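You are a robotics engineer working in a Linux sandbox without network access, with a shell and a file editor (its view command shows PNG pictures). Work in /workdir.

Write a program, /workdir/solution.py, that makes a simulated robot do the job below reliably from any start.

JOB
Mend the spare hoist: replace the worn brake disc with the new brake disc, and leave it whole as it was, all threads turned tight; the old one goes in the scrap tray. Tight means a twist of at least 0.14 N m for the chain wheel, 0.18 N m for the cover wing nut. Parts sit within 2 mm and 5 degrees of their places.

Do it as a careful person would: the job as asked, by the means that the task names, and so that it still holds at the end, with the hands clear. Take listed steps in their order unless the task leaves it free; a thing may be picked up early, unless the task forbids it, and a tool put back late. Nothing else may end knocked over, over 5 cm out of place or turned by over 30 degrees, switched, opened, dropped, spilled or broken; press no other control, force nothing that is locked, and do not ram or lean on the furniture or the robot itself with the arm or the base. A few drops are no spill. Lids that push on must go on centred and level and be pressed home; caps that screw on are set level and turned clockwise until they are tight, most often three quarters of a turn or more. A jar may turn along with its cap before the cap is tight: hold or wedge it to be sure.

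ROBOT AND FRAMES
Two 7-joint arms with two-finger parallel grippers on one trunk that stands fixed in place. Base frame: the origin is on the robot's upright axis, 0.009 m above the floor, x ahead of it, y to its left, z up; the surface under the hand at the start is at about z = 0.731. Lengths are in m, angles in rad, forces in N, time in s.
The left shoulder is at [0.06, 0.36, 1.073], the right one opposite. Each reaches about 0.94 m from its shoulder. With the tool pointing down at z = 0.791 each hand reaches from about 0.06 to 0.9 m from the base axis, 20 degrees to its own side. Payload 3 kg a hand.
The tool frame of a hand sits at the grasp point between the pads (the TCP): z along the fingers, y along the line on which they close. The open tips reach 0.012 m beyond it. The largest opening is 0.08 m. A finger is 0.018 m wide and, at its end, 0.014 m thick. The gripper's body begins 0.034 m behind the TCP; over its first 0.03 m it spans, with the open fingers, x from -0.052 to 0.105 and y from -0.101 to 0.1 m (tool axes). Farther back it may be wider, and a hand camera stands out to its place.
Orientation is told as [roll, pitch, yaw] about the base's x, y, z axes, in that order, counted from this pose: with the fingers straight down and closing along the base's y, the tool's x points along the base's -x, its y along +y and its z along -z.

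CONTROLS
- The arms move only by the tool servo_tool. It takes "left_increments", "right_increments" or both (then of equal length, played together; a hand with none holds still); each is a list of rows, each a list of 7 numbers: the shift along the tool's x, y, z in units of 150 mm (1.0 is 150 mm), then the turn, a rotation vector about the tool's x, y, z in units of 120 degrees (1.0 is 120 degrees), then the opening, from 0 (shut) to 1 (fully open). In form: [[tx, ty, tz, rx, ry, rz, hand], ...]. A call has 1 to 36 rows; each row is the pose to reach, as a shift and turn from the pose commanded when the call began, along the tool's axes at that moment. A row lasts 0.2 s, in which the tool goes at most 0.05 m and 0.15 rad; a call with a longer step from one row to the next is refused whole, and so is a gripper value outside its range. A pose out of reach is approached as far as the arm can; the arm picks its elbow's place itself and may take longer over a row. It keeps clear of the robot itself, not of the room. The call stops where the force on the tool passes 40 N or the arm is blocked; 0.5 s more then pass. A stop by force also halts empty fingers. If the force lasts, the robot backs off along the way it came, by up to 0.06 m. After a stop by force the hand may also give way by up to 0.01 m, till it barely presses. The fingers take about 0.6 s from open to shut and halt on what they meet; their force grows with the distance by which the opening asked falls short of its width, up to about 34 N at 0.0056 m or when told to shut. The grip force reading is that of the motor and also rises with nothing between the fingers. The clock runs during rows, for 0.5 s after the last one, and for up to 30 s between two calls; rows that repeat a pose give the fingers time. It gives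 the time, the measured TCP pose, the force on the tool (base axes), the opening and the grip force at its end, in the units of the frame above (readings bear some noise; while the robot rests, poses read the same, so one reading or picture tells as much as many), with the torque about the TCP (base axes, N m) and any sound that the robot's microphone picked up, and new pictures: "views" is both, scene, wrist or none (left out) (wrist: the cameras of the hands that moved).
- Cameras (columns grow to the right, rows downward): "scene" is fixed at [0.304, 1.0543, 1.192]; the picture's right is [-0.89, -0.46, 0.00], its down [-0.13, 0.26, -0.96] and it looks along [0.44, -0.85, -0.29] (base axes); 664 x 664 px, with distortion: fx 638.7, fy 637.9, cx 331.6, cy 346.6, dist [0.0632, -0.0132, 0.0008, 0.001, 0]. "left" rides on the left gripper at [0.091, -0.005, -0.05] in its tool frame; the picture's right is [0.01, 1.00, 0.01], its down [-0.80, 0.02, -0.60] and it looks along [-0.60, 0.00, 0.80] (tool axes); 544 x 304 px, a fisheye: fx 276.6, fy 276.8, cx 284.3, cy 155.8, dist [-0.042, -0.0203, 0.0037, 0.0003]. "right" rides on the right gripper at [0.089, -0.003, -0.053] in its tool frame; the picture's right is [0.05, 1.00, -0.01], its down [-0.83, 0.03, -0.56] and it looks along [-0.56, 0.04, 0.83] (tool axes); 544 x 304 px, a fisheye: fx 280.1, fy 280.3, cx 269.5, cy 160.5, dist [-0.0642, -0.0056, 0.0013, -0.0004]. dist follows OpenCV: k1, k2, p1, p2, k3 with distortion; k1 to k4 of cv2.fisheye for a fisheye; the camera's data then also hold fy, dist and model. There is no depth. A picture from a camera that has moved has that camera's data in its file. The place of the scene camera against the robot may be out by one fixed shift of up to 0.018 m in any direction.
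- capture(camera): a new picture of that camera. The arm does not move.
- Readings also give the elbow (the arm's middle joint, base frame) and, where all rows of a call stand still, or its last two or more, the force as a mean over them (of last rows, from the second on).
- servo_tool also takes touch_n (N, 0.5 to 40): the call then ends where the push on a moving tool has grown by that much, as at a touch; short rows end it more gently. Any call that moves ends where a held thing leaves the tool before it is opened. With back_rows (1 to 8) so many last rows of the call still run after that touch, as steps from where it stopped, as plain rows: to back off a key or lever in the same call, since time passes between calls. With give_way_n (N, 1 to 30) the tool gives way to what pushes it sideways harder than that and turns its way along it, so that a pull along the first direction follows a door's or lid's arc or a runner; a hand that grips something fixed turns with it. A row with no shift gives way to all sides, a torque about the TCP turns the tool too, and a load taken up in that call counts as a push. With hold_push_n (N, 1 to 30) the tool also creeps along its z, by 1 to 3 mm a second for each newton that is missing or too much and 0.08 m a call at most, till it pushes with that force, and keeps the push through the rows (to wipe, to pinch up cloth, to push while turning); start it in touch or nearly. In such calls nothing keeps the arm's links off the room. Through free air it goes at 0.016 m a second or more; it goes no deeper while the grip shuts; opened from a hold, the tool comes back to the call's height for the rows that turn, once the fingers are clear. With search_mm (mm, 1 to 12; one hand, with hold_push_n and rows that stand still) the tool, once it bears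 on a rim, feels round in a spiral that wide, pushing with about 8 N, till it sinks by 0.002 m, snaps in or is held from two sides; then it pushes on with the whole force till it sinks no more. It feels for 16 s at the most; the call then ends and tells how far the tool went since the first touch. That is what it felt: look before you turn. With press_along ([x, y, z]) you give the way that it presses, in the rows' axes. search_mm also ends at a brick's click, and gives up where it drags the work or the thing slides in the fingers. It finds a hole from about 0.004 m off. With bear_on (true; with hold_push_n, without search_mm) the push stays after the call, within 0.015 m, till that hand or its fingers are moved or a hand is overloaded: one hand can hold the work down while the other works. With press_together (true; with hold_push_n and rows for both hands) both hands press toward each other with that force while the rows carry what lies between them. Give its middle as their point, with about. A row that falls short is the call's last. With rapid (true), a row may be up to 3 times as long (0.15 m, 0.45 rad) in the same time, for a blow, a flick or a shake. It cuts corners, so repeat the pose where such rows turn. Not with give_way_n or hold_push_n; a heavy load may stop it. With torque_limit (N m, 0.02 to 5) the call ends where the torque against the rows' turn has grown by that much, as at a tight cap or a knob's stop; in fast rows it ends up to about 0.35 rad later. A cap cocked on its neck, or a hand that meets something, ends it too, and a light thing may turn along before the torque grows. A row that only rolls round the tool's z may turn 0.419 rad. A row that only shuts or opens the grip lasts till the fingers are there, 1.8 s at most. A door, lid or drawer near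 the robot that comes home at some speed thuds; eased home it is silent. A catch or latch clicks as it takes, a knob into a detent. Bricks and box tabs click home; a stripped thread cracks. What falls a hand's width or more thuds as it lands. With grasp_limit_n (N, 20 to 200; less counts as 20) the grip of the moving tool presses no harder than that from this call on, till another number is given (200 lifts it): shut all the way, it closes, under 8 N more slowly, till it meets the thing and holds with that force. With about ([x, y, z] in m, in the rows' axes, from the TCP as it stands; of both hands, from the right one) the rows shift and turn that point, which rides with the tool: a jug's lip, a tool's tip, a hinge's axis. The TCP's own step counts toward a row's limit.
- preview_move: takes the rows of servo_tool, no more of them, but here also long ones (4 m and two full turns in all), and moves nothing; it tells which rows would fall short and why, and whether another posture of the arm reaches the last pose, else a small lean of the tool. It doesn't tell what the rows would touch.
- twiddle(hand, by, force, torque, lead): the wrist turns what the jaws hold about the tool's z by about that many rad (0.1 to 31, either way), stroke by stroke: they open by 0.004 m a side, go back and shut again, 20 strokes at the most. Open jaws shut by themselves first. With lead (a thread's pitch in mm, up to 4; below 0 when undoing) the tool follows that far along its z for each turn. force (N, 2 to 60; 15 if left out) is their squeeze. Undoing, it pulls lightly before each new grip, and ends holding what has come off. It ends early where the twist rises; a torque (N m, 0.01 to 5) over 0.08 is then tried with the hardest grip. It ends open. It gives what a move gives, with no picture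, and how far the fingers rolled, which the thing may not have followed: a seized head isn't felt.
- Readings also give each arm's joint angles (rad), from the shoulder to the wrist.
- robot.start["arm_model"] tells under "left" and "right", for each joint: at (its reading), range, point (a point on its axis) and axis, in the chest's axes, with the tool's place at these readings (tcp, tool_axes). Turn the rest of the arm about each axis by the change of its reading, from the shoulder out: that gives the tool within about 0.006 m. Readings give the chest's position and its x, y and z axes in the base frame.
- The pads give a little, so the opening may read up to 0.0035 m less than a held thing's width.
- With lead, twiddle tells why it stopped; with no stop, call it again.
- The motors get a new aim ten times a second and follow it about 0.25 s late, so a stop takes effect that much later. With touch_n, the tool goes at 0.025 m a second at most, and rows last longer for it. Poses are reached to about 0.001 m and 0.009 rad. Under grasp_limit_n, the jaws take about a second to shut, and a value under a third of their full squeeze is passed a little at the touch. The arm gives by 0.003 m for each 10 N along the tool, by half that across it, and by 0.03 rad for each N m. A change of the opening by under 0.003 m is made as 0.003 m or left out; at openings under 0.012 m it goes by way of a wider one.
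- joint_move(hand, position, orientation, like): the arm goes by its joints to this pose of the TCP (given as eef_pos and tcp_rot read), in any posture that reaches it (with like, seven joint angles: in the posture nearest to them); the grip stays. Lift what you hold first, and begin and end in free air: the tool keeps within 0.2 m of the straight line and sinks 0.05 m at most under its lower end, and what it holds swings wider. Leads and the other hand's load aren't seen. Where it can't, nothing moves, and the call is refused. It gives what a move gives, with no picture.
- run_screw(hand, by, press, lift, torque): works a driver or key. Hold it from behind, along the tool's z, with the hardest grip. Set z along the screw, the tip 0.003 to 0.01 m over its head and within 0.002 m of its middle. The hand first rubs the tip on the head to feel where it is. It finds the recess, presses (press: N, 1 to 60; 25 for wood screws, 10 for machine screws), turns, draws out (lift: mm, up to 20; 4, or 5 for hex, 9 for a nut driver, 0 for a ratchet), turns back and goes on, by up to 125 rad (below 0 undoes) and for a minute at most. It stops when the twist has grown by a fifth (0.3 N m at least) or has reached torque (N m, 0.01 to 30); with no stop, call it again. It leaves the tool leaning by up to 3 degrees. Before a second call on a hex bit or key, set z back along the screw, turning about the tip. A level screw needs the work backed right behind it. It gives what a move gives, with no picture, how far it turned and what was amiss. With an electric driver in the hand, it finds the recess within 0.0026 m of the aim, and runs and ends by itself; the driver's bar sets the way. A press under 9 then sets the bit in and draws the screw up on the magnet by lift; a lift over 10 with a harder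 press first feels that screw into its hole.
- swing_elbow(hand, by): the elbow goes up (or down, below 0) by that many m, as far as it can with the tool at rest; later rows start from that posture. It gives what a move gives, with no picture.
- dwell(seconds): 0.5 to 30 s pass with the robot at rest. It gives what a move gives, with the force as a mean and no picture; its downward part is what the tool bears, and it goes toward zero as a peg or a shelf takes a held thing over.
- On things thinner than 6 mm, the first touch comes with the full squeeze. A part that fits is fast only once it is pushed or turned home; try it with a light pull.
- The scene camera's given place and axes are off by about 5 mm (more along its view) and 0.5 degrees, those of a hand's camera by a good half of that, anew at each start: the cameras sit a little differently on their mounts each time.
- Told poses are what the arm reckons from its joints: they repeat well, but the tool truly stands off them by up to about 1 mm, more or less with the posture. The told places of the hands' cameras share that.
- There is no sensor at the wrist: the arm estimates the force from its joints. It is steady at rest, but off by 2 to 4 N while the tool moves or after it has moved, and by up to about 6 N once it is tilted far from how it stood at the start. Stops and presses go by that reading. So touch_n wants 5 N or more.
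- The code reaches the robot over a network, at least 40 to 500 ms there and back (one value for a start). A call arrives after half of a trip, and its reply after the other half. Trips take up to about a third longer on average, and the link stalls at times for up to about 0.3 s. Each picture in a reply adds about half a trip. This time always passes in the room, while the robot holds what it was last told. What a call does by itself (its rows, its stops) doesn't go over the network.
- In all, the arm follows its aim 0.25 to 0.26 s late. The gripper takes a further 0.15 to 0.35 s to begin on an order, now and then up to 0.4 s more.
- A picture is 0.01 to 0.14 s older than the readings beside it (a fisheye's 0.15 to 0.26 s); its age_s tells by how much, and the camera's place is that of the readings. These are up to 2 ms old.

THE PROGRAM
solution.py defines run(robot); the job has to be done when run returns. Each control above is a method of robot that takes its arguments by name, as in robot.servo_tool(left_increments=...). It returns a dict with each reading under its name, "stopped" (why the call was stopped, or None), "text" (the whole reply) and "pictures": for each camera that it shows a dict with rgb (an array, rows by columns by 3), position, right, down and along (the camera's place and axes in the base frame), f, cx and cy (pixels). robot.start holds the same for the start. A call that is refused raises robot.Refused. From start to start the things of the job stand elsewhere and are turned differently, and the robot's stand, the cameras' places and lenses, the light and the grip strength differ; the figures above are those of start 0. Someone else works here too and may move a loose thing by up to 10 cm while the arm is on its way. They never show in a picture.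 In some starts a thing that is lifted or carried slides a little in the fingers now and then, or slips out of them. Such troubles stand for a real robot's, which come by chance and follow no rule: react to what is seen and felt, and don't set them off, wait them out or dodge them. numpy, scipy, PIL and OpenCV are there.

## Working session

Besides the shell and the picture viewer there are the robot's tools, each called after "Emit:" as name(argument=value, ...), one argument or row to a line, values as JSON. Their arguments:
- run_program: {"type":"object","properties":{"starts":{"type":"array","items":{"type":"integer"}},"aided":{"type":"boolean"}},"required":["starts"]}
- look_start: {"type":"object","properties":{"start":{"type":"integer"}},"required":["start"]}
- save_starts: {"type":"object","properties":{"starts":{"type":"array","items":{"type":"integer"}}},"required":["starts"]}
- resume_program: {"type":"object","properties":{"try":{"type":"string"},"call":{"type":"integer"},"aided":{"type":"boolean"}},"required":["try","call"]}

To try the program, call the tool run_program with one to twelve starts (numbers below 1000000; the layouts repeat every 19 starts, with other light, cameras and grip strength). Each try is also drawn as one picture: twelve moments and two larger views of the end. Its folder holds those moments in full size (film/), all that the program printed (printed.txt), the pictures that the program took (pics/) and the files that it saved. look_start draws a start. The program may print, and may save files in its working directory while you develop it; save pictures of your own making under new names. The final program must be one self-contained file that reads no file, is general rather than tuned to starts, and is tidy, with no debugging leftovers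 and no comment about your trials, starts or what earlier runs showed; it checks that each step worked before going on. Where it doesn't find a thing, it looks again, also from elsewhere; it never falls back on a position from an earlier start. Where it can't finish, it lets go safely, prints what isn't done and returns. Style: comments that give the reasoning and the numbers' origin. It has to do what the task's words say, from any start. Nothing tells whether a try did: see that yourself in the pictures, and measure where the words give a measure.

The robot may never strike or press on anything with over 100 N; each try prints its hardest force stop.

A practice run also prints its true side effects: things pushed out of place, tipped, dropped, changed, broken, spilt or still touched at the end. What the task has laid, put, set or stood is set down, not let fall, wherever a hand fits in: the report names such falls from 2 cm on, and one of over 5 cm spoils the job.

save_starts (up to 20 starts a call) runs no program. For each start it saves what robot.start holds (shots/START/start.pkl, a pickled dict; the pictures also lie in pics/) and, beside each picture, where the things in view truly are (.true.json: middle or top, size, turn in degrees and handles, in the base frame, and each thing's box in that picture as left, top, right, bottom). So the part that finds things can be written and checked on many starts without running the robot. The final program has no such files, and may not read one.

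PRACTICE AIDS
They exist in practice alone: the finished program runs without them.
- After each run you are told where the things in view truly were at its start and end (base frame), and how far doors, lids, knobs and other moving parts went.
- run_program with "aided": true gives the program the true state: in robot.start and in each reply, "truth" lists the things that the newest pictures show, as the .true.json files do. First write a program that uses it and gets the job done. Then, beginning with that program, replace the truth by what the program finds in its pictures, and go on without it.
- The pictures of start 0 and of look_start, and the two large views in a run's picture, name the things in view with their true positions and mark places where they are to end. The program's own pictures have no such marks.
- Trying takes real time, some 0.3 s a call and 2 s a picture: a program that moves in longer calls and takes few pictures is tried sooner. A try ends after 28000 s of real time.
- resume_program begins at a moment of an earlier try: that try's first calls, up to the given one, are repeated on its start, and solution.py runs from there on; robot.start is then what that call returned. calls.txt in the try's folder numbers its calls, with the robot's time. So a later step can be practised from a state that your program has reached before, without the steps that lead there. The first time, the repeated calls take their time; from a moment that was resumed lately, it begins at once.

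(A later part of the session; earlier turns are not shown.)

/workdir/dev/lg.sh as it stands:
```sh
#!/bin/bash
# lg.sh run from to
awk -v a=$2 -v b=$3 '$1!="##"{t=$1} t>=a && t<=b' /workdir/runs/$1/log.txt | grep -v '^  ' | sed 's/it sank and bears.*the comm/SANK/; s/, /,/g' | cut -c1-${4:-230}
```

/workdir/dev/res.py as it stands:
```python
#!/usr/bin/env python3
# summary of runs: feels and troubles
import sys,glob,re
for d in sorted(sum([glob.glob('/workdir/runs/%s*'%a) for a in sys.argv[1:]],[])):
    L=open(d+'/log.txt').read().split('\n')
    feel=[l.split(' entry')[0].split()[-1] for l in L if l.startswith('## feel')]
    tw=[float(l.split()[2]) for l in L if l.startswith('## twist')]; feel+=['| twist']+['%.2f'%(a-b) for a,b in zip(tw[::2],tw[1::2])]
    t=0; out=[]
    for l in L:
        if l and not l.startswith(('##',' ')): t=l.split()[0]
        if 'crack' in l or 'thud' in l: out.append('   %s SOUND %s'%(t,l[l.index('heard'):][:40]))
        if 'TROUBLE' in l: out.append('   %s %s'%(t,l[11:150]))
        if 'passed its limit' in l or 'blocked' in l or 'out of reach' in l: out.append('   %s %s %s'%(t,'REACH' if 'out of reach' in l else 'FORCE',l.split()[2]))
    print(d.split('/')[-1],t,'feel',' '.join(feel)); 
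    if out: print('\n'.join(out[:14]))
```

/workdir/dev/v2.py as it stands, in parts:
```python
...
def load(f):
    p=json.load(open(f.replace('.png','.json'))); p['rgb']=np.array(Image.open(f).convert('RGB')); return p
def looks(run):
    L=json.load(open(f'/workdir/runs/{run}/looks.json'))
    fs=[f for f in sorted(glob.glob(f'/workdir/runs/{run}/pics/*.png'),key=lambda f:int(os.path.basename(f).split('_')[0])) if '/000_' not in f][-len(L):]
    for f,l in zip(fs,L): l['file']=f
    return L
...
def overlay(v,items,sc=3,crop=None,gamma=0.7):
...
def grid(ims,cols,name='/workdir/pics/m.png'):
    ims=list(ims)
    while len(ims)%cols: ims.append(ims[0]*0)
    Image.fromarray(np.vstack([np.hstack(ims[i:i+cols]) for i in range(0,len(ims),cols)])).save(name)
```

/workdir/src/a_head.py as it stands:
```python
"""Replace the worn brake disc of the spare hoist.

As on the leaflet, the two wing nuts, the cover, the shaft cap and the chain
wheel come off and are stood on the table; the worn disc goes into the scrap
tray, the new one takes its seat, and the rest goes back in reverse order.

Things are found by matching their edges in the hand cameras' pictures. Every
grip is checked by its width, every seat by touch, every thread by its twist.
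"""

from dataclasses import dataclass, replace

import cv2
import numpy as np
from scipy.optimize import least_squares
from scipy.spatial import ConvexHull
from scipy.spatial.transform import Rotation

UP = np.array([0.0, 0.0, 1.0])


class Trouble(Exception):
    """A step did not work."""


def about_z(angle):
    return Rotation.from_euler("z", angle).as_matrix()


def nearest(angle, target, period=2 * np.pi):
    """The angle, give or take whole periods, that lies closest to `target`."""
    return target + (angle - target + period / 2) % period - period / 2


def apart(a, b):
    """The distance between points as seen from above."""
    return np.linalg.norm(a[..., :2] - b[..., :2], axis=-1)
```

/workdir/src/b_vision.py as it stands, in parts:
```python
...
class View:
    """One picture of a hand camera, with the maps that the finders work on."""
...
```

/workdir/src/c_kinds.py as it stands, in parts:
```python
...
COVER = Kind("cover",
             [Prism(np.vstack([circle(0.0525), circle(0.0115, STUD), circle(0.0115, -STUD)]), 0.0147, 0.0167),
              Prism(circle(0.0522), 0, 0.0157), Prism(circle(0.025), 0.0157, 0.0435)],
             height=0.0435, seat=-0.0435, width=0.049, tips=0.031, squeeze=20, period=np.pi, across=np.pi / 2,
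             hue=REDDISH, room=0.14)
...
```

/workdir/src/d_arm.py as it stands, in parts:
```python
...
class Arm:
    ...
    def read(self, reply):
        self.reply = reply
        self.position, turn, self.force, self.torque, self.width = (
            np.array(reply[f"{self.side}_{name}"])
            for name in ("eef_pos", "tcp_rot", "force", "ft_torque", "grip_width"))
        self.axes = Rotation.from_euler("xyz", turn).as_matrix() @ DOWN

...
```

Emit:
run_program(
  starts=[0,12,13,14,15,16,17,18],
  aided=true,
)

```text
start 0: the program ran to its end; ended at 1589 s after 710 calls; force stops 0; side effects: none; picture: runs/032_start0/film.png
truly, at the start (base frame, m): bronze backing ring middle [0.732, 0.133, 0.819], turned -85.0 degrees; ratchet middle [0.732, 0.133, 0.826], turned -85.0 degrees; new brake disc middle [0.721, 0.386, 0.75], turned 64.0 degrees; hoist cover middle [0.732, 0.133, 0.868], turned -85.0 degrees; chain wheel middle [0.732, 0.133, 0.853], turned -85.0 degrees; cover wing nut middle [0.726, 0.195, 0.873], turned 176.0 degrees; cover wing nut middle [0.738, 0.071, 0.872], turned -91.0 degrees; worn brake disc middle [0.732, 0.133, 0.833], turned -85.0 degrees; hoist scrap top [0.646, -0.1, 0.735], turned -69.0 degrees; scrap tray middle [0.646, -0.1, 0.745], turned -69.0 degrees
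truly, at the end (base frame, m): bronze backing ring middle [0.732, 0.133, 0.819], turned -85.0 degrees; ratchet middle [0.732, 0.133, 0.826], turned -85.0 degrees; new brake disc middle [0.732, 0.133, 0.833], turned 38.0 degrees; hoist cover middle [0.732, 0.133, 0.868], turned -85.0 degrees; chain wheel middle [0.732, 0.133, 0.853], turned 159.0 degrees; cover wing nut middle [0.726, 0.195, 0.871], turned 42.0 degrees; cover wing nut middle [0.738, 0.071, 0.871], turned -158.0 degrees; worn brake disc middle [0.647, -0.1, 0.738], turned -96.0 degrees; hoist scrap top [0.646, -0.1, 0.735], turned -69.0 degrees
The hoist is mended.

start 12: the program ran to its end; ended at 1438 s after 661 calls; force stops 1, the hardest at 44 N; side effects: none; picture: runs/032_start12/film.png
truly, at the start (base frame, m): bronze backing ring middle [0.764, 0.063, 0.833], turned -96.0 degrees; ratchet middle [0.764, 0.063, 0.84], turned -96.0 degrees; new brake disc middle [0.625, 0.246, 0.765], turned 81.0 degrees; hoist cover middle [0.764, 0.063, 0.881], turned -96.0 degrees; chain wheel middle [0.764, 0.063, 0.866], turned -96.0 degrees; cover wing nut middle [0.771, 0.124, 0.884], turned -96.0 degrees; cover wing nut middle [0.758, 0.002, 0.884], turned -96.0 degrees; worn brake disc middle [0.764, 0.063, 0.847], turned -96.0 degrees; hoist scrap top [0.642, -0.199, 0.75], turned -147.0 degrees; scrap tray middle [0.642, -0.199, 0.76], turned -147.0 degrees; disc rest middle [0.627, 0.247, 0.754], turned -111.0 degrees
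truly, at the end (base frame, m): bronze backing ring middle [0.765, 0.063, 0.833], turned -96.0 degrees; ratchet middle [0.765, 0.063, 0.84], turned -96.0 degrees; new brake disc middle [0.764, 0.063, 0.847], turned 65.0 degrees; hoist cover middle [0.765, 0.063, 0.881], turned -96.0 degrees; chain wheel middle [0.764, 0.063, 0.866], turned 168.0 degrees; cover wing nut middle [0.771, 0.124, 0.884], turned -84.0 degrees; cover wing nut middle [0.758, 0.002, 0.884], turned -87.0 degrees; worn brake disc middle [0.643, -0.199, 0.753], turned -104.0 degrees; hoist scrap top [0.642, -0.199, 0.75], turned -147.0 degrees
The hoist is mended.

start 13: the program ran to its end; ended at 1514 s after 627 calls; force stops 1, the hardest at 40 N; side effects: none; picture: runs/032_start13/film.png
truly, at the start (base frame, m): bronze backing ring middle [0.672, 0.095, 0.827], turned -88.0 degrees; ratchet middle [0.672, 0.095, 0.834], turned -88.0 degrees; new brake disc middle [0.582, 0.256, 0.757], turned 76.0 degrees; hoist cover middle [0.672, 0.095, 0.876], turned -88.0 degrees; chain wheel middle [0.672, 0.095, 0.862], turned -88.0 degrees; cover wing nut middle [0.67, 0.158, 0.882], turned 28.0 degrees; cover wing nut middle [0.674, 0.032, 0.88], turned -88.0 degrees; hoist scrap top [0.68, -0.164, 0.742], turned -64.0 degrees; disc rest middle [0.586, 0.253, 0.746], turned -130.0 degrees; scrap tray middle [0.68, -0.164, 0.752], turned -64.0 degrees
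truly, at the end (base frame, m): bronze backing ring middle [0.672, 0.095, 0.827], turned -89.0 degrees; ratchet middle [0.672, 0.095, 0.834], turned -89.0 degrees; hoist cover middle [0.672, 0.095, 0.876], turned -88.0 degrees; chain wheel middle [0.672, 0.095, 0.862], turned 152.0 degrees; cover wing nut middle [0.67, 0.158, 0.88], turned 87.0 degrees; cover wing nut middle [0.674, 0.032, 0.88], turned -117.0 degrees; worn brake disc middle [0.676, -0.163, 0.745], turned -103.0 degrees; hoist scrap top [0.68, -0.164, 0.742], turned -64.0 degrees
Trouble with the new disc: the fingers did not close on it squarely.
The hoist is mended.

start 14: the program ran to its end; ended at 1943 s after 767 calls; force stops 0; side effects: none; picture: runs/032_start14/film.png
truly, at the start (base frame, m): bronze backing ring middle [0.728, 0.088, 0.839], turned -97.0 degrees; ratchet middle [0.728, 0.088, 0.847], turned -97.0 degrees; new brake disc middle [0.798, 0.233, 0.767], turned -127.0 degrees; hoist cover middle [0.728, 0.088, 0.891], turned -97.0 degrees; chain wheel middle [0.728, 0.088, 0.875], turned -97.0 degrees; cover wing nut middle [0.735, 0.154, 0.895], turned -133.0 degrees; cover wing nut middle [0.72, 0.023, 0.897], turned -38.0 degrees; worn brake disc middle [0.728, 0.088, 0.854], turned -97.0 degrees; hoist scrap top [0.757, -0.297, 0.751], turned -143.0 degrees; disc rest middle [0.803, 0.235, 0.755], turned -106.0 degrees
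truly, at the end (base frame, m): bronze backing ring middle [0.728, 0.088, 0.839], turned -96.0 degrees; ratchet middle [0.728, 0.088, 0.847], turned -96.0 degrees; new brake disc middle [0.728, 0.088, 0.854], turned -55.0 degrees; hoist cover middle [0.727, 0.088, 0.891], turned -96.0 degrees; chain wheel middle [0.728, 0.088, 0.875], turned 20.0 degrees; cover wing nut middle [0.735, 0.154, 0.894], turned 96.0 degrees; cover wing nut middle [0.72, 0.023, 0.894], turned -94.0 degrees; worn brake disc middle [0.758, -0.296, 0.754], turned -114.0 degrees; hoist scrap top [0.757, -0.297, 0.751], turned -143.0 degrees
The hoist is mended.

start 15: the program ran to its end; ended at 135 s after 71 calls; force stops 0; side effects: none; picture: runs/032_start15/film.png
truly, at the start (base frame, m): bronze backing ring middle [0.693, -0.058, 0.83], turned -92.0 degrees; ratchet middle [0.693, -0.058, 0.837], turned -92.0 degrees; new brake disc middle [0.575, 0.196, 0.758], turned 45.0 degrees; hoist cover middle [0.693, -0.058, 0.881], turned -92.0 degrees; chain wheel middle [0.693, -0.058, 0.866], turned -92.0 degrees; cover wing nut middle [0.695, 0.007, 0.887], turned 92.0 degrees; cover wing nut middle [0.691, -0.124, 0.885], turned -92.0 degrees; worn brake disc middle [0.693, -0.058, 0.845], turned -92.0 degrees; hoist scrap top [0.822, -0.346, 0.741], turned -85.0 degrees; disc rest middle [0.575, 0.196, 0.746], turned -135.0 degrees
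truly, at the end (base frame, m): bronze backing ring middle [0.693, -0.058, 0.83], turned -92.0 degrees; ratchet middle [0.693, -0.058, 0.837], turned -92.0 degrees; new brake disc middle [0.575, 0.196, 0.758], turned 45.0 degrees; hoist cover middle [0.693, -0.058, 0.881], turned -92.0 degrees; chain wheel middle [0.693, -0.058, 0.866], turned -92.0 degrees; cover wing nut middle [0.695, 0.007, 0.887], turned 92.0 degrees; cover wing nut middle [0.691, -0.124, 0.885], turned -92.0 degrees; worn brake disc middle [0.693, -0.058, 0.845], turned -92.0 degrees; hoist scrap top [0.822, -0.346, 0.741], turned -85.0 degrees
Stopped: a wing nut is not to be seen on its stud. Not done: the whole job.

start 16: the program ran to its end; ended at 1510 s after 678 calls; force stops 0; side effects: none; picture: runs/032_start16/film.png
truly, at the start (base frame, m): bronze backing ring middle [0.657, 0.061, 0.821], turned -86.0 degrees; ratchet middle [0.657, 0.061, 0.828], turned -86.0 degrees; new brake disc middle [0.501, 0.25, 0.755], turned 105.0 degrees; hoist cover middle [0.657, 0.061, 0.869], turned -86.0 degrees; chain wheel middle [0.657, 0.061, 0.855], turned -86.0 degrees; cover wing nut middle [0.653, 0.122, 0.874], turned 49.0 degrees; cover wing nut middle [0.66, 0.0, 0.872], turned -86.0 degrees; hoist scrap top [0.753, -0.321, 0.739], turned -85.0 degrees; disc rest middle [0.501, 0.254, 0.744], turned -83.0 degrees; hoist leaflet middle [0.916, 0.369, 0.874], turned -74.0 degrees
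truly, at the end (base frame, m): bronze backing ring middle [0.657, 0.061, 0.821], turned -86.0 degrees; ratchet middle [0.657, 0.061, 0.828], turned -86.0 degrees; hoist cover middle [0.657, 0.061, 0.869], turned -87.0 degrees; chain wheel middle [0.657, 0.061, 0.855], turned 104.0 degrees; cover wing nut middle [0.653, 0.122, 0.872], turned -120.0 degrees; cover wing nut middle [0.66, 0.0, 0.872], turned 14.0 degrees; worn brake disc middle [0.753, -0.32, 0.742], turned -118.0 degrees; hoist scrap top [0.753, -0.321, 0.739], turned -85.0 degrees; disc rest middle [0.501, 0.253, 0.744], turned -83.0 degrees
The hoist is mended.

start 17: the program ran to its end; ended at 1677 s after 843 calls; force stops 0; side effects: none; picture: runs/032_start17/film.png
truly, at the start (base frame, m): bronze backing ring middle [0.724, -0.003, 0.83], turned -97.0 degrees; ratchet middle [0.724, -0.003, 0.837], turned -97.0 degrees; new brake disc middle [0.725, 0.228, 0.759], turned -88.0 degrees; hoist cover middle [0.724, -0.003, 0.879], turned -97.0 degrees; chain wheel middle [0.724, -0.003, 0.864], turned -97.0 degrees; cover wing nut middle [0.732, 0.06, 0.885], turned 165.0 degrees; cover wing nut middle [0.716, -0.067, 0.883], turned -97.0 degrees; worn brake disc middle [0.724, -0.003, 0.844], turned -97.0 degrees; hoist scrap top [0.806, -0.294, 0.744], turned -98.0 degrees; disc rest middle [0.73, 0.229, 0.748], turned -69.0 degrees
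truly, at the end (base frame, m): bronze backing ring middle [0.724, -0.003, 0.83], turned -97.0 degrees; ratchet middle [0.724, -0.003, 0.837], turned -97.0 degrees; new brake disc middle [0.724, -0.004, 0.844], turned -112.0 degrees; hoist cover middle [0.725, -0.003, 0.879], turned -97.0 degrees; chain wheel middle [0.724, -0.003, 0.864], turned 160.0 degrees; cover wing nut middle [0.732, 0.06, 0.883], turned 68.0 degrees; cover wing nut middle [0.716, -0.067, 0.883], turned -157.0 degrees; worn brake disc middle [0.808, -0.292, 0.747], turned -115.0 degrees; hoist scrap top [0.806, -0.294, 0.744], turned -98.0 degrees
Trouble with the chain wheel: it slipped out of the left hand.
The hoist is mended.

start 18: the program ran to its end; ended at 1505 s after 678 calls; force stops 0; side effects: none; picture: runs/032_start18/film.png
truly, at the start (base frame, m): bronze backing ring middle [0.663, 0.099, 0.836], turned -85.0 degrees; ratchet middle [0.663, 0.099, 0.843], turned -85.0 degrees; new brake disc middle [0.63, 0.339, 0.767], turned -105.0 degrees; hoist cover middle [0.663, 0.099, 0.886], turned -85.0 degrees; chain wheel middle [0.663, 0.099, 0.871], turned -85.0 degrees; cover wing nut middle [0.658, 0.162, 0.892], turned -71.0 degrees; cover wing nut middle [0.668, 0.035, 0.89], turned 133.0 degrees; worn brake disc middle [0.663, 0.099, 0.851], turned -85.0 degrees; hoist scrap top [0.798, -0.158, 0.751], turned -91.0 degrees; disc rest middle [0.627, 0.34, 0.756], turned -124.0 degrees; hoist leaflet middle [0.81, 0.473, 0.878], turned -75.0 degrees; scrap tray middle [0.798, -0.158, 0.76], turned -91.0 degrees
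truly, at the end (base frame, m): bronze backing ring middle [0.663, 0.099, 0.836], turned -85.0 degrees; ratchet middle [0.663, 0.099, 0.843], turned -85.0 degrees; new brake disc middle [0.663, 0.098, 0.851], turned -130.0 degrees; hoist cover middle [0.663, 0.099, 0.886], turned -85.0 degrees; chain wheel middle [0.663, 0.099, 0.871], turned 8.0 degrees; cover wing nut middle [0.658, 0.162, 0.889], turned -59.0 degrees; cover wing nut middle [0.668, 0.035, 0.889], turned -75.0 degrees; worn brake disc middle [0.798, -0.157, 0.753], turned -104.0 degrees; hoist scrap top [0.798, -0.158, 0.751], turned -91.0 degrees; disc rest middle [0.627, 0.34, 0.756], turned -124.0 degrees
The hoist is mended.
```

```bash
cd /workdir; dev/res.py 032
```

```text
032_start0 1589 feel -1.0 0.4 0.0 0.1 1.1 0.1 0.1 -0.3 -0.6 | twist 0.47 0.17 0.38 0.45 0.59 0.12 0.20 0.39 0.43 0.55 0.70
032_start12 1438 feel -2.0 0.3 0.1 -0.1 1.3 -0.2 0.0 -0.3 -0.3 | twist -0.02 0.53 0.19 0.36 0.49 0.59 0.23 0.40 0.64
   637 FORCE scrap/take_up/shut
032_start13 1514 feel -0.6 0.7 -0.7 -0.2 -0.3 0.8 -0.3 0.0 -0.4 -0.1 | twist 0.49 0.27 0.42 0.47 0.77 0.32 0.39 0.56
   735 FORCE lay_on/take_up/shut
   735 lay_on/take_up/shut the fingers did not close on it squarely
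032_start14 1943 feel 0.0 1.0 -0.2 -0.1 1.0 -0.1 -0.1 -0.3 -0.3 | twist 0.30 0.28 0.03 0.29 0.07 0.24 -0.04 0.36 -0.03 0.28 0.43 0.54 0.69 0.18 0.36 0.54 0.57
032_start15 135 feel | twist
   118 survey/find_nut a wing nut is not to be seen on its stud
032_start16 1510 feel 0.1 0.0 0.0 -0.2 1.1 -0.2 -0.1 -0.3 0.0 | twist 0.32 0.38 -0.01 -0.01 0.29 0.29 0.47 0.60 0.15 0.34 0.43 0.59
032_start17 1677 feel 0.7 1.0 0.2 0.1 1.1 -0.2 0.0 -0.4 0.1 | twist 0.15 0.31 -0.14 0.21 0.20 0.07 0.27 0.11 0.31 0.18 0.72 -0.00 0.02 0.08 0.09 0.17 0.42 0.55 -0.00 0.15 0.46 0.66
   578 SOUND heard: thud'] [('wheel', 0.533, -0.005, 
   578 set_down/travel/creep/take_stop it slipped out of the left hand
032_start18 1505 feel -0.1 1.4 -0.3 -0.5 1.1 -0.2 -0.2 -0.6 -0.3 | twist 0.38 0.15 0.40 0.53 0.58 0.12 0.29 0.40 0.60
```

```bash
cd /workdir && grep '##' runs/032_start15/log.txt | grep -v look | cut -c1-150; dev/lg.sh 032_start15 112 119 | grep -v '##'; echo; dev/lg.sh 032_start12 628 644 270; echo; dev/lg.sh 032_start13 724 740 270; echo; dev/lg.sh 032_start17 566 600 270 | grep -v look
```

```text
## match cover 2 0.3274 [0.689, -0.057, 0.8585] 1.56
## match new disc 1 0.5647 [0.569, 0.198, 0.747] 0.0
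## match new disc 1 0.4868 [0.569, 0.213, 0.747] 0.0
## trays [0.809, -0.3332, 0.745]
## trays
## match cover 7 0.1156 [0.6785, -0.0585, 0.8632] 1.56
## match cover 7 0.1356 [0.683, -0.057, 0.8619] 1.56
## match cover 7 0.1664 [0.683, -0.057, 0.8606] 1.56
## match cover 7 0.1755 [0.686, -0.0585, 0.8593] 1.56
## match cover 7 0.1661 [0.6875, -0.0585, 0.858] 1.56
## fit cover [0.6859, -0.0585, 0.8594, -1.6012, 1.0321, 0.0003, 0.0006, -0.0005, -0.0025, -0.0048, -0.0009]
## fit cover [0.6859, -0.0585, 0.8594, -1.6021, 1.0322, 0.0004, 0.0005, -0.0005, -0.0028, -0.0057, -0.0008]
## match cover 7 0.1268 [0.683, -0.06, 0.8632] 1.56
## match cover 7 0.1437 [0.6845, -0.057, 0.8619] 1.43
## match cover 7 0.156 [0.6875, -0.0555, 0.8606] 1.43
## match cover 7 0.2019 [0.6905, -0.0615, 0.8593] 1.56
## match cover 7 0.237 [0.6905, -0.0585, 0.858] 1.56
## fit cover [0.6934, -0.0594, 0.8586, -1.602, 1.0333, 0.0021, -0.0007, 0.01, -0.006, -0.0031, 0.0068]
## fit cover [0.6934, -0.0594, 0.8588, -1.6022, 1.0325, 0.0021, -0.0006, 0.0099, -0.0061, -0.0032, 0.0071]
## match wing nut 7 0.0416 [0.688, 0.007, 0.877] 1.56
## TROUBLE survey/find_nut a wing nut is not to be seen on its stud
117 R survey/touch p=[0.689,-0.0566,0.9169] r=[-0.003,0.002,1.201] F=[-1.2,1.2,1.6] Tz=0.03 w=0.0/29 j=[0.4,-0.3,1.0,-0.6] TOUCH  
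118 R survey/touch p=[0.6888,-0.0569,0.9169] r=[-0.003,0.002,1.201] F=[-1.3,1.0,1.3] Tz=0.07 w=0.0/30 j=[0.4,-0.3,1.0,-0.6] TOUCH  

630 R scrap/take_up/feel_top/touch p=[0.7642,0.0637,0.8633] r=[0.0,0.572,3.037] F=[-2.6,0.4,0.7] Tz=0.11 w=0.0361/0 j=[0.4,-1.1,0.7,-1.8] TOUCH  [('worn',0.765,0.063,0.844,-96.0,0)]
631 R scrap/take_up/feel_top/touch p=[0.7647,0.0637,0.8632] r=[0.0,0.572,3.037] F=[-3.1,0.9,1.3] Tz=0.15 w=0.0361/0 j=[0.4,-1.1,0.7,-1.8] TOUCH  
## feel worn disc -2.0 entry 0.0
633 R scrap/take_up/open_to p=[0.7642,0.0631,0.8655] r=[-0.002,0.572,3.037] F=[-2.1,0.2,0.9] Tz=0.11 w=0.0582/0 j=[0.4,-1.1,0.7,-1.8]   
635 R scrap/take_up p=[0.7644,0.0632,0.8564] r=[0.0,0.572,3.037] F=[-2.4,-0.2,1.4] Tz=0.04 w=0.0582/0 j=[0.4,-1.1,0.7,-1.8]   
637 R scrap/take_up/shut p=[0.7647,0.0632,0.8566] r=[-0.002,0.572,3.037] F=[-2.7,-0.9,0.4] Tz=0.05 w=0.051/44 j=[0.4,-1.1,0.7,-1.8] the force on the tool passed its limit at 44 N (the readings  [('ring',0.765,0.063,0.83,-96.0,0),('ratchet',0.765,0.063,0.835,-96.0,0),('w
641 R scrap/take_up p=[0.7647,0.063,0.9618] r=[-0.002,0.572,3.037] F=[-3.3,-0.1,1.0] Tz=0.10 w=0.051/44 j=[0.5,-1.0,0.8,-1.9]   [('worn',0.765,0.063,0.952,-95.0,3)]
642 R scrap/take_up/shut p=[0.7646,0.0632,0.9616] r=[0.007,0.581,3.04] F=[-3.4,-0.2,1.1] Tz=0.12 w=0.051/44 j=[0.5,-1.0,0.8,-1.9]   [('worn',0.765,0.063,0.952,-95.0,2)]
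644 R scrap/locate_tray/travel p=[0.5731,-0.1823,0.962] r=[0.005,0.578,2.89] F=[-3.5,0.5,1.1] Tz=0.06 w=0.051/44 j=[0.4,-1.1,0.4,-1.6]   [('worn',0.574,-0.183,0.952,-104.0,2)]

725 L take_up/feel_top/travel/creep p=[0.5821,0.2565,0.7869] r=[-0.005,0.579,-2.824] F=[0.9,0.8,0.5] Tz=0.22 w=0.037/0 j=[-2.2,-2.0,0.7,-1.1]   
728 L lay_on/take_up/feel_top/touch p=[0.5822,0.2563,0.7758] r=[0.004,0.583,-2.81] F=[0.9,0.6,1.2] Tz=0.07 w=0.037/0 j=[-2.2,-2.1,0.7,-1.0] TOUCH  
730 L lay_on/take_up/feel_top/touch p=[0.5821,0.2562,0.7758] r=[0.004,0.583,-2.81] F=[0.3,0.7,1.3] Tz=0.11 w=0.037/0 j=[-2.2,-2.1,0.8,-1.0] TOUCH  [('new',0.581,0.256,0.754,76.0,0)]
## feel new disc 0.7 entry 0.0
731 L lay_on/take_up/open_to p=[0.5822,0.2561,0.7788] r=[0.004,0.583,-2.81] F=[0.7,0.7,0.2] Tz=0.06 w=0.0588/0 j=[-2.2,-2.1,0.7,-1.0]   
734 L lay_on/take_up p=[0.5822,0.2563,0.7698] r=[0.002,0.583,-2.812] F=[1.6,1.0,2.7] Tz=0.15 w=0.0588/0 j=[-2.3,-2.1,0.8,-1.0]   
735 L lay_on/take_up/shut p=[0.5822,0.2563,0.7699] r=[-0.002,0.576,-2.815] F=[1.5,1.1,0.5] Tz=0.09 w=0.0559/0 j=[-2.3,-2.1,0.8,-1.0] the force on the tool passed its limit at 40 N (the readings  [('rest',0.587,0.252,0.738,-129.0,0)]
## TROUBLE lay_on/take_up/shut the fingers did not close on it squarely
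737 L free_hand/let_go/open_to p=[0.5822,0.2563,0.7699] r=[0.0,0.576,-2.814] F=[1.6,1.1,0.4] Tz=0.10 w=0.0596/0 j=[-2.3,-2.1,0.8,-1.0]   

566 L put_aside/take_up/unscrew/turn_to p=[0.7238,-0.0031,0.8957] r=[-0.002,0.0,0.372] F=[-1.1,1.0,-3.4] Tz=0.05 w=0.0364/36 j=[0.3,-0.3,1.1,1.0]   [('wheel',0.724,-0.003,0.858,-7.0,0)]
567 L put_aside/take_up/unscrew/comes_up p=[0.7241,-0.003,0.9036] r=[-0.003,0.0,0.37] F=[-1.8,0.6,-5.0] Tz=0.03 w=0.0364/37 j=[0.3,-0.3,1.1,1.0]   [('wheel',0.724,-0.003,0.866,-7.0,0)]
570 L put_aside/take_up p=[0.7241,-0.0029,0.9606] r=[-0.002,0.0,0.37] F=[0.8,0.6,-4.6] Tz=-0.01 w=0.0364/37 j=[0.4,-0.3,1.2,1.0]   [('wheel',0.724,-0.003,0.923,-7.0,0)]
571 L put_aside/take_up/shut p=[0.7241,-0.0029,0.9605] r=[-0.002,0.0,0.37] F=[0.9,0.6,-4.6] Tz=0.00 w=0.0364/38 j=[0.4,-0.3,1.2,1.0]   
573 L put_aside/set_down/travel p=[0.5334,-0.0035,0.9596] r=[-0.002,0.0,0.37] F=[-1.1,0.3,-3.5] Tz=-0.05 w=0.0364/37 j=[0.4,-0.2,0.9,1.1]   [('wheel',0.534,-0.004,0.922,-7.0,0)]
578 L put_aside/set_down/travel/creep p=[0.5342,-0.0039,0.8576] r=[-0.003,0.0,0.37] F=[-0.3,1.6,3.8] Tz=0.00 w=0.0265/0 j=[0.4,-0.3,0.7,1.2] the held thing left the tool; the commanded pose is now the  ['heard: thud'] [('wheel',0.533,-0.005,0.742,-7.0,0)]
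## TROUBLE set_down/travel/creep/take_stop it slipped out of the left hand
579 L free_hand/comes_up p=[0.5338,-0.0041,0.8635] r=[-0.003,0.0,0.37] F=[-0.4,0.5,1.8] Tz=0.09 w=0.0/26 j=[0.4,-0.3,0.7,1.2]   [('wheel',0.534,-0.006,0.74,-7.0,0)]
580 L free_hand/let_go/open_to p=[0.5338,-0.0041,0.8635] r=[-0.003,0.0,0.37] F=[-0.4,0.6,1.7] Tz=0.08 w=0.0497/0 j=[0.4,-0.3,0.7,1.2]   
583 L free_hand p=[0.5341,-0.0041,0.9603] r=[-0.003,0.0,0.37] F=[-0.2,0.0,0.0] Tz=0.07 w=0.0497/0 j=[0.5,-0.2,0.9,1.1]   
586 L put_aside/take_up/limber_up/travel p=[0.6141,0.3603,1.1] r=[-0.002,-0.002,0.0] F=[-1.1,0.0,0.1] Tz=0.06 w=0.0497/0 j=[0.2,0.0,1.1,-0.0]   
587 L take_up/limber_up/travel/creep p=[0.6152,0.3603,1.1002] r=[-0.002,-0.002,0.0] F=[-1.4,-0.6,0.4] Tz=0.05 w=0.0497/0 j=[0.2,0.0,1.1,0.0]   
588 L put_aside/take_up/limber_up/unwind p=[0.6152,0.3603,1.1003] r=[-0.002,-0.002,0.0] F=[-1.4,-0.6,0.4] Tz=0.05 w=0.0497/0 j=[0.2,0.0,1.1,0.0]   
## match chain wheel 1 0.602 [0.5338,-0.0051,0.7386] 0.0
## fit chain wheel [0.5327,-0.0038,0.7386,-0.0068,1.0042]
```

```bash
cd /workdir && cat > dev/tw.py <<'E'
#!/usr/bin/env python3
import sys,re,glob
for d in sys.argv[2:]:
    L=open('/workdir/runs/%s/log.txt'%d).read().split('\n'); print(d); k=0; tw=[]; y=None; out=[]
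    want=[int(c) for c in sys.argv[1]]
    for l in L:
        if 'screw_on' in l:
            m=re.findall(r"\('(wheel|nut)', [-\d.]+, [-\d.]+, ([\d.]+), ([-\d.]+)",l); m=[x for x in m if float(x[1])>0.8 and (x[0]=='wheel')==(k==0)]
            if m: y=m[0][2]
            if 'turn_to' in l:
                out.append('%s%.0f/%s w%s'%('+' if 'twists' in l else '',float(re.search(r'r=\[.*?, .*?, (.*?)\]',l)[1])*57.3,y,re.search(r'w=0.0(\d+)',l)[1]))
        if l.startswith('## twist'):
            tw.append(float(l.split()[2]))
            if len(tw)%2==0: out.append('[%.2f-%.2f]'%tuple(tw[-2:]))
        if l.startswith('## feel') and ('wheel' in l or 'nut' in l):
            i=[n for n,o in enumerate(out) if o[0]=='+'][0]
            if k in want: print('  ',' '.join(out[max(i-2,0):]))
            out=[]; k+=1
E
chmod +x dev/tw.py; dev/tw.py 0 032_start{0,12,13,14,16,17,18}; grep -h -A0 -o '"name": "ratchet"[^}]*' shots/0/pics/*.true.json | head -1; python3 - <<'E'
import json,glob
d=json.load(open(glob.glob('/workdir/shots/0/**/*scene.true.json',recursive=True)[0])); d=d['things'] if isinstance(d,dict) else d
for o in d: print(o['name'],o.get('size'),o.get('foot_top_z'))
E
ls runs/032_start15/pics | head -8; cat dev/v2.py
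```

```text
032_start0
   -159/-84.0 w346 -92/163.0 w346 +-99/159.0 w351 [0.44--0.03]
032_start12
   -159/-98.0 w351 -74/168.0 w351 +-82/168.0 w344 [0.06-0.07] -89/168.0 w34 +-96/168.0 w349 [0.60-0.07]
032_start13
   -159/-84.0 w352 -104/152.0 w352 +-112/152.0 w359 [0.66-0.17]
032_start14
   -159/82.0 w378 -56/20.0 w365 +-65/20.0 w374 [0.43-0.12] -87/20.0 w368 +-96/20.0 w374 [0.36-0.09] -97/26.0 w378 +-105/26.0 w374 [0.22-0.19] -117/26.0 w365 +-125/26.0 w374 [0.30-0.01] -126/22.0 w378 +-134/22.0 w374 [0.17-0.10] -146/22.0 w365 +-154/22.0 w374 [0.34-0.10] 24/22.0 w378 +16/22.0 w374 [0.10-0.15] 4/22.0 w365 +-4/22.0 w374 [0.58-0.21]
032_start16
   -159/-84.0 w338 -153/104.0 w339 +-161/104.0 w347 [0.39-0.07] -3/104.0 w339 +-11/104.0 w347 [0.62-0.25]
032_start17
   -159/-98.0 w363 -65/175.0 w363 +-73/167.0 w363 [0.48-0.33] -98/160.0 w358 +-106/160.0 w364 [0.38-0.07] -111/164.0 w363 +-120/164.0 w356 [-0.14--0.01] -125/164.0 w353 +-133/164.0 w363 [0.32-0.11] -135/161.0 w364 +-143/161.0 w364 [0.29-0.09] 33/164.0 w358 +25/164.0 w353 [0.14-0.07] 23/164.0 w356 +16/164.0 w363 [0.26--0.01] 14/163.0 w365 +6/163.0 w364 [0.17-0.06] -7/163.0 w356 +-15/163.0 w363 [0.54-0.22] -17/163.0 w365 +-24/163.0 w364 [0.15--0.03] -36/163.0 w354 +-44/163.0 w363 [0.70--0.02]
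032_start18
   -159/97.0 w352 -60/15.0 w352 +-67/8.0 w352 [0.42-0.04]
"name": "ratchet", "centre": [0.732, 0.133, 0.826], "size": [0.061, 0.061, 0.009], "yaw": -85.0, "tilt": 0, "foot_top_z": [0.822, 0.83]
bronze backing ring [0.053, 0.053, 0.006] [0.816, 0.822]
ratchet [0.061, 0.061, 0.009] [0.822, 0.83]
new brake disc [0.053, 0.053, 0.006] [0.748, 0.753]
hoist cover [0.147, 0.103, 0.043] [0.846, 0.889]
chain wheel [0.091, 0.091, 0.033] [0.836, 0.87]
cover wing nut [0.034, 0.016, 0.018] [0.864, 0.882]
cover wing nut [0.034, 0.016, 0.018] [0.863, 0.882]
worn brake disc [0.053, 0.053, 0.006] [0.83, 0.836]
hoist scrap [0.131, 0.098] None
scrap tray [0.137, 0.104, 0.029] [0.731, 0.76]
000_left.json
000_left.png
000_right.json
000_right.png
000_scene.json
000_scene.png
003_left.json
003_left.png
import json,glob,sys,time,pickle,os
from PIL import Image
exec(''.join(open('/workdir/src/'+f).read() for f in ('a_head.py','b_vision.py','c_kinds.py')))
np.set_printoptions(precision=2,suppress=True,linewidth=200)
def load(f):
    p=json.load(open(f.replace('.png','.json'))); p['rgb']=np.array(Image.open(f).convert('RGB')); return p
def looks(run):
    L=json.load(open(f'/workdir/runs/{run}/looks.json'))
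    fs=[f for f in sorted(glob.glob(f'/workdir/runs/{run}/pics/*.png'),key=lambda f:int(os.path.basename(f).split('_')[0])) if '/000_' not in f][-len(L):]
    for f,l in zip(fs,L): l['file']=f
    return L
def tru(T,name,near=None):
    c=[o for o in T if o['name']==name]
    if not c: return None
    o=c[0] if near is None else min(c,key=lambda o:np.linalg.norm(np.array(o['centre'])[:2]-near[:2]))
    return np.r_[o['centre'][:2],o['foot_top_z'][0],np.radians(o['yaw']),o['size'][0]]
RUNS=['019_start6']+['020_start%d'%k for k in (1,2,3,4,5,9,12,14)]
def overlay(v,items,sc=3,crop=None,gamma=0.7):
    im=(255*(v.picture['rgb']/255.)**gamma).astype(np.uint8)
    im=cv2.resize(im,None,fx=sc,fy=sc,interpolation=cv2.INTER_CUBIC); al=[]
    for shape,pos,R,s in items:
        px=v.edges(shape,pos,R,s)[1]; al.append(px)
        for q in px: cv2.circle(im,tuple(np.round(((q+0.5)*sc-0.5)*8).astype(int)),8,(0,255,255),-1,cv2.LINE_AA,3)
    if crop:
        c=np.median(np.vstack(al),0)*sc; im=cv2.getRectSubPix(im,crop,(float(c[0]),float(c[1])))
    return im
def grid(ims,cols,name='/workdir/pics/m.png'):
    ims=list(ims)
    while len(ims)%cols: ims.append(ims[0]*0)
    Image.fromarray(np.vstack([np.hstack(ims[i:i+cols]) for i in range(0,len(ims),cols)])).save(name)
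```

```bash
cd /workdir && for r in 14 17; do grep "screw_on\|twists_tight\|press_on\|lay_on" runs/032_start$r/log.txt | grep -B1 "'wheel'" | grep -v '^--' | tail -22 | sed 's/, /,/g' | awk '{print $1,$3,$5,$6,$7,$8,$10,$11,$12}' | cut -c1-190; echo; done
```

```text
926 screw_on/start_thread/slip_on/travel r=[0.0,0.002,0.367] F=[0.3,0.0,-5.2] Tz=0.18 w=0.0378/38 [('wheel',0.729,0.089,0.934,83.0,0)]  
930 screw_on/start_thread/slip_on r=[0.0,0.002,0.375] F=[-0.4,0.4,-5.5] Tz=0.12 w=0.0378/38   
938 screw_on/start_thread/slip_on/touch r=[0.002,-0.003,0.368] F=[-1.3,-0.9,-5.9] Tz=0.08 w=0.0378/38 [('wheel',0.728,0.089,0.878,83.0,1)]  
941 screw_on/start_thread/slip_on/touch r=[0.002,-0.003,0.368] F=[-1.4,-0.9,-5.5] Tz=0.12 w=0.0378/38 TOUCH [('wheel',0.728,0.088,0.871,83.0,0)] 
942 screw_on/start_thread/slip_on/touch r=[0.002,-0.003,0.368] F=[-3.5,-0.4,-3.2] Tz=0.16 w=0.0378/38 TOUCH  
948 screw_on/start_thread r=[0.002,0.004,-2.779] F=[3.8,-0.2,-2.2] Tz=0.17 w=0.0378/38 [('wheel',0.728,0.088,0.868,-98.0,0)]  
950 screw_on/start_thread/comes_up r=[0.0,0.0,-2.779] F=[8.7,-2.5,-14.2] Tz=0.16 w=0.0378/38   
952 screw_on/grip_anew/let_go/open_to r=[0.0,0.0,-2.77] F=[-1.4,-1.2,-1.2] Tz=0.12 w=0.0515/0 [('wheel',0.728,0.088,0.868,-97.0,0)]  
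958 screw_on/grip_anew/shut r=[-0.002,-0.002,0.373] F=[0.9,-0.1,-0.9] Tz=0.05 w=0.0378/38   
961 screw_on/turn_to r=[0.0,0.004,-2.775] F=[4.8,-1.9,-0.6] Tz=0.21 w=0.0378/38 [('wheel',0.728,0.088,0.865,82.0,0)]  
968 screw_on/grip_anew/shut r=[0.0,0.0,0.37] F=[0.1,0.8,-0.3] Tz=0.22 w=0.0378/38   
971 screw_on/turn_to r=[0.0,-0.002,-2.773] F=[-1.0,2.7,3.2] Tz=0.26 w=0.0378/38 [('wheel',0.728,0.088,0.862,-98.0,0)]  
978 screw_on/grip_anew/shut r=[-0.003,0.0,0.372] F=[0.1,-2.1,-0.7] Tz=0.18 w=0.0378/38   
985 screw_on/turn_to r=[-0.002,0.001,-2.771] F=[0.0,0.6,-0.2] Tz=0.14 w=0.0378/38 [('wheel',0.728,0.088,0.859,82.0,0)]  
993 screw_on/grip_anew/shut r=[-0.004,0.002,0.377] F=[0.8,-1.4,0.1] Tz=0.15 w=0.0378/38   
997 screw_on/turn_to r=[0.0,-0.003,-0.986] F=[0.9,0.8,-1.7] Tz=0.11 w=0.0365/34 TORQUE [('wheel',0.728,0.088,0.858,20.0,0)] 
1036 screw_on/twists_tight/shut r=[0.0,0.0,-1.675] F=[-0.3,-0.3,-0.1] Tz=0.06 w=0.0374/38   
1038 screw_on/turn_to r=[0.0,0.0,-1.696] F=[-0.4,0.3,0.9] Tz=0.11 w=0.0378/38 TORQUE [('wheel',0.728,0.088,0.858,26.0,0)] 
1078 screw_on/twists_tight/shut r=[0.0,0.002,-2.187] F=[-0.4,3.1,-0.9] Tz=0.01 w=0.0374/38   
1079 screw_on/turn_to r=[0.0,0.002,-2.201] F=[0.3,1.5,-0.6] Tz=-0.14 w=0.0378/38 TORQUE [('wheel',0.728,0.088,0.858,22.0,0)] 
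1126 screw_on/grip_anew/shut r=[0.002,-0.005,0.443] F=[-1.3,1.1,0.2] Tz=0.32 w=0.0374/38   
1128 screw_on/turn_to r=[0.0,-0.005,0.417] F=[-1.0,1.1,-0.2] Tz=0.13 w=0.0378/38 TORQUE [('wheel',0.728,0.088,0.858,22.0,0)] 

834 screw_on/grip_anew/shut r=[-0.007,0.0,0.368] F=[-1.9,-0.4,2.8] Tz=0.13 w=0.0364/37   
837 screw_on/turn_to r=[0.0,0.003,-2.774] F=[1.2,-0.7,3.6] Tz=-0.03 w=0.0363/37 [('wheel',0.724,-0.003,0.852,81.0,0)]  
838 screw_on/grip_anew/let_go/open_to r=[0.0,0.004,-2.766] F=[-1.7,0.2,2.8] Tz=0.07 w=0.0503/0 [('wheel',0.724,-0.003,0.852,82.0,0)]  
842 screw_on/grip_anew/shut r=[0.003,-0.002,0.372] F=[0.0,0.6,1.4] Tz=0.19 w=0.0363/38   
845 screw_on/turn_to r=[0.003,0.003,-2.77] F=[-2.4,1.1,4.0] Tz=0.23 w=0.0363/37 [('wheel',0.724,-0.003,0.849,-98.0,0)]  
851 screw_on/grip_anew/shut r=[-0.003,0.002,0.372] F=[-2.6,2.0,2.5] Tz=0.02 w=0.0364/37   
855 screw_on/turn_to r=[-0.002,-0.003,-1.135] F=[0.2,0.4,3.3] Tz=0.12 w=0.0363/37 TORQUE [('wheel',0.724,-0.003,0.848,175.0,0)] 
858 screw_on/twists_tight/turn_to r=[0.0,-0.003,-1.276] F=[-0.3,1.8,6.1] Tz=0.56 w=0.0363/37 [('wheel',0.724,-0.003,0.848,167.0,0)]  
869 screw_on/twists_tight/shut r=[0.0,-0.003,-1.279] F=[1.0,1.8,3.5] Tz=0.25 w=0.0364/37   
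871 screw_on/turn_to r=[0.0,-0.003,-1.714] F=[-0.3,0.9,1.6] Tz=0.13 w=0.0358/35 TORQUE [('wheel',0.724,-0.003,0.847,160.0,0)] 
884 screw_on/twists_tight/shut r=[0.0,-0.004,-1.868] F=[2.0,0.0,0.3] Tz=0.08 w=0.0364/37   
885 screw_on/turn_to r=[0.0,-0.004,-1.944] F=[1.7,-0.3,1.9] Tz=0.02 w=0.0363/37 TORQUE [('wheel',0.724,-0.003,0.847,164.0,0)] 
887 screw_on/twists_tight/turn_to r=[0.0,-0.004,-2.086] F=[-2.2,1.0,3.6] Tz=-0.15 w=0.0356/37   
892 screw_on/twists_tight/let_go/open_to r=[0.0,-0.004,-2.088] F=[-1.7,-0.1,2.4] Tz=-0.01 w=0.0505/0 [('wheel',0.724,-0.003,0.848,164.0,0)]  
913 screw_on/twists_tight/shut r=[0.0,-0.004,-2.335] F=[-0.6,0.4,3.0] Tz=0.07 w=0.0363/37   
914 screw_on/turn_to r=[0.0,-0.003,-2.354] F=[-1.4,-0.4,1.4] Tz=0.00 w=0.0364/37 TORQUE [('wheel',0.724,-0.003,0.847,161.0,0)] 
932 screw_on/grip_anew/shut r=[0.005,0.0,0.642] F=[-2.1,1.9,3.7] Tz=0.01 w=0.0364/37   
933 screw_on/turn_to r=[0.002,-0.002,0.578] F=[-1.2,-1.0,1.0] Tz=-0.24 w=0.0358/35 TORQUE [('wheel',0.724,-0.003,0.847,164.0,0)] 
961 screw_on/twists_tight/shut r=[0.0,-0.002,0.26] F=[0.4,-0.5,1.5] Tz=-0.05 w=0.0363/37   
962 screw_on/turn_to r=[0.0,-0.002,0.236] F=[-0.7,2.1,4.2] Tz=-0.06 w=0.0365/38 TORQUE [('wheel',0.724,-0.003,0.847,163.0,0)] 
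991 screw_on/twists_tight/shut r=[0.0,-0.002,-0.265] F=[-0.9,0.6,1.6] Tz=0.21 w=0.0363/38   
992 screw_on/turn_to r=[0.0,-0.001,-0.29] F=[0.2,0.4,0.9] Tz=-0.18 w=0.0365/37 TORQUE [('wheel',0.724,-0.003,0.847,163.0,0)] 
```

```bash
cd /workdir && cat > dev/t15.py <<'E'
exec(open('/workdir/dev/v2.py').read())
L=looks('032_start15')
ims=[]
for l in L[2:16]:
    v=View(load(l['file']),np.zeros(6))
    print(l['side'],v.picture.get('age_s'))
    ims.append(overlay(v,[(COVER.shape,np.array([0.693,-0.058,0.8586]),about_z(np.radians(-92)),1.033)],sc=2,crop=(380,330)))
grid(ims,5)
E
python3 dev/t15.py | tr '\n' ' '
```

```text
left 0.236 left 0.229 left 0.205 left 0.221 left 0.233 left 0.218 left 0.234 right 0.212 right 0.228 right 0.221 right 0.227 right 0.229 right 0.244 right 0.227 
```

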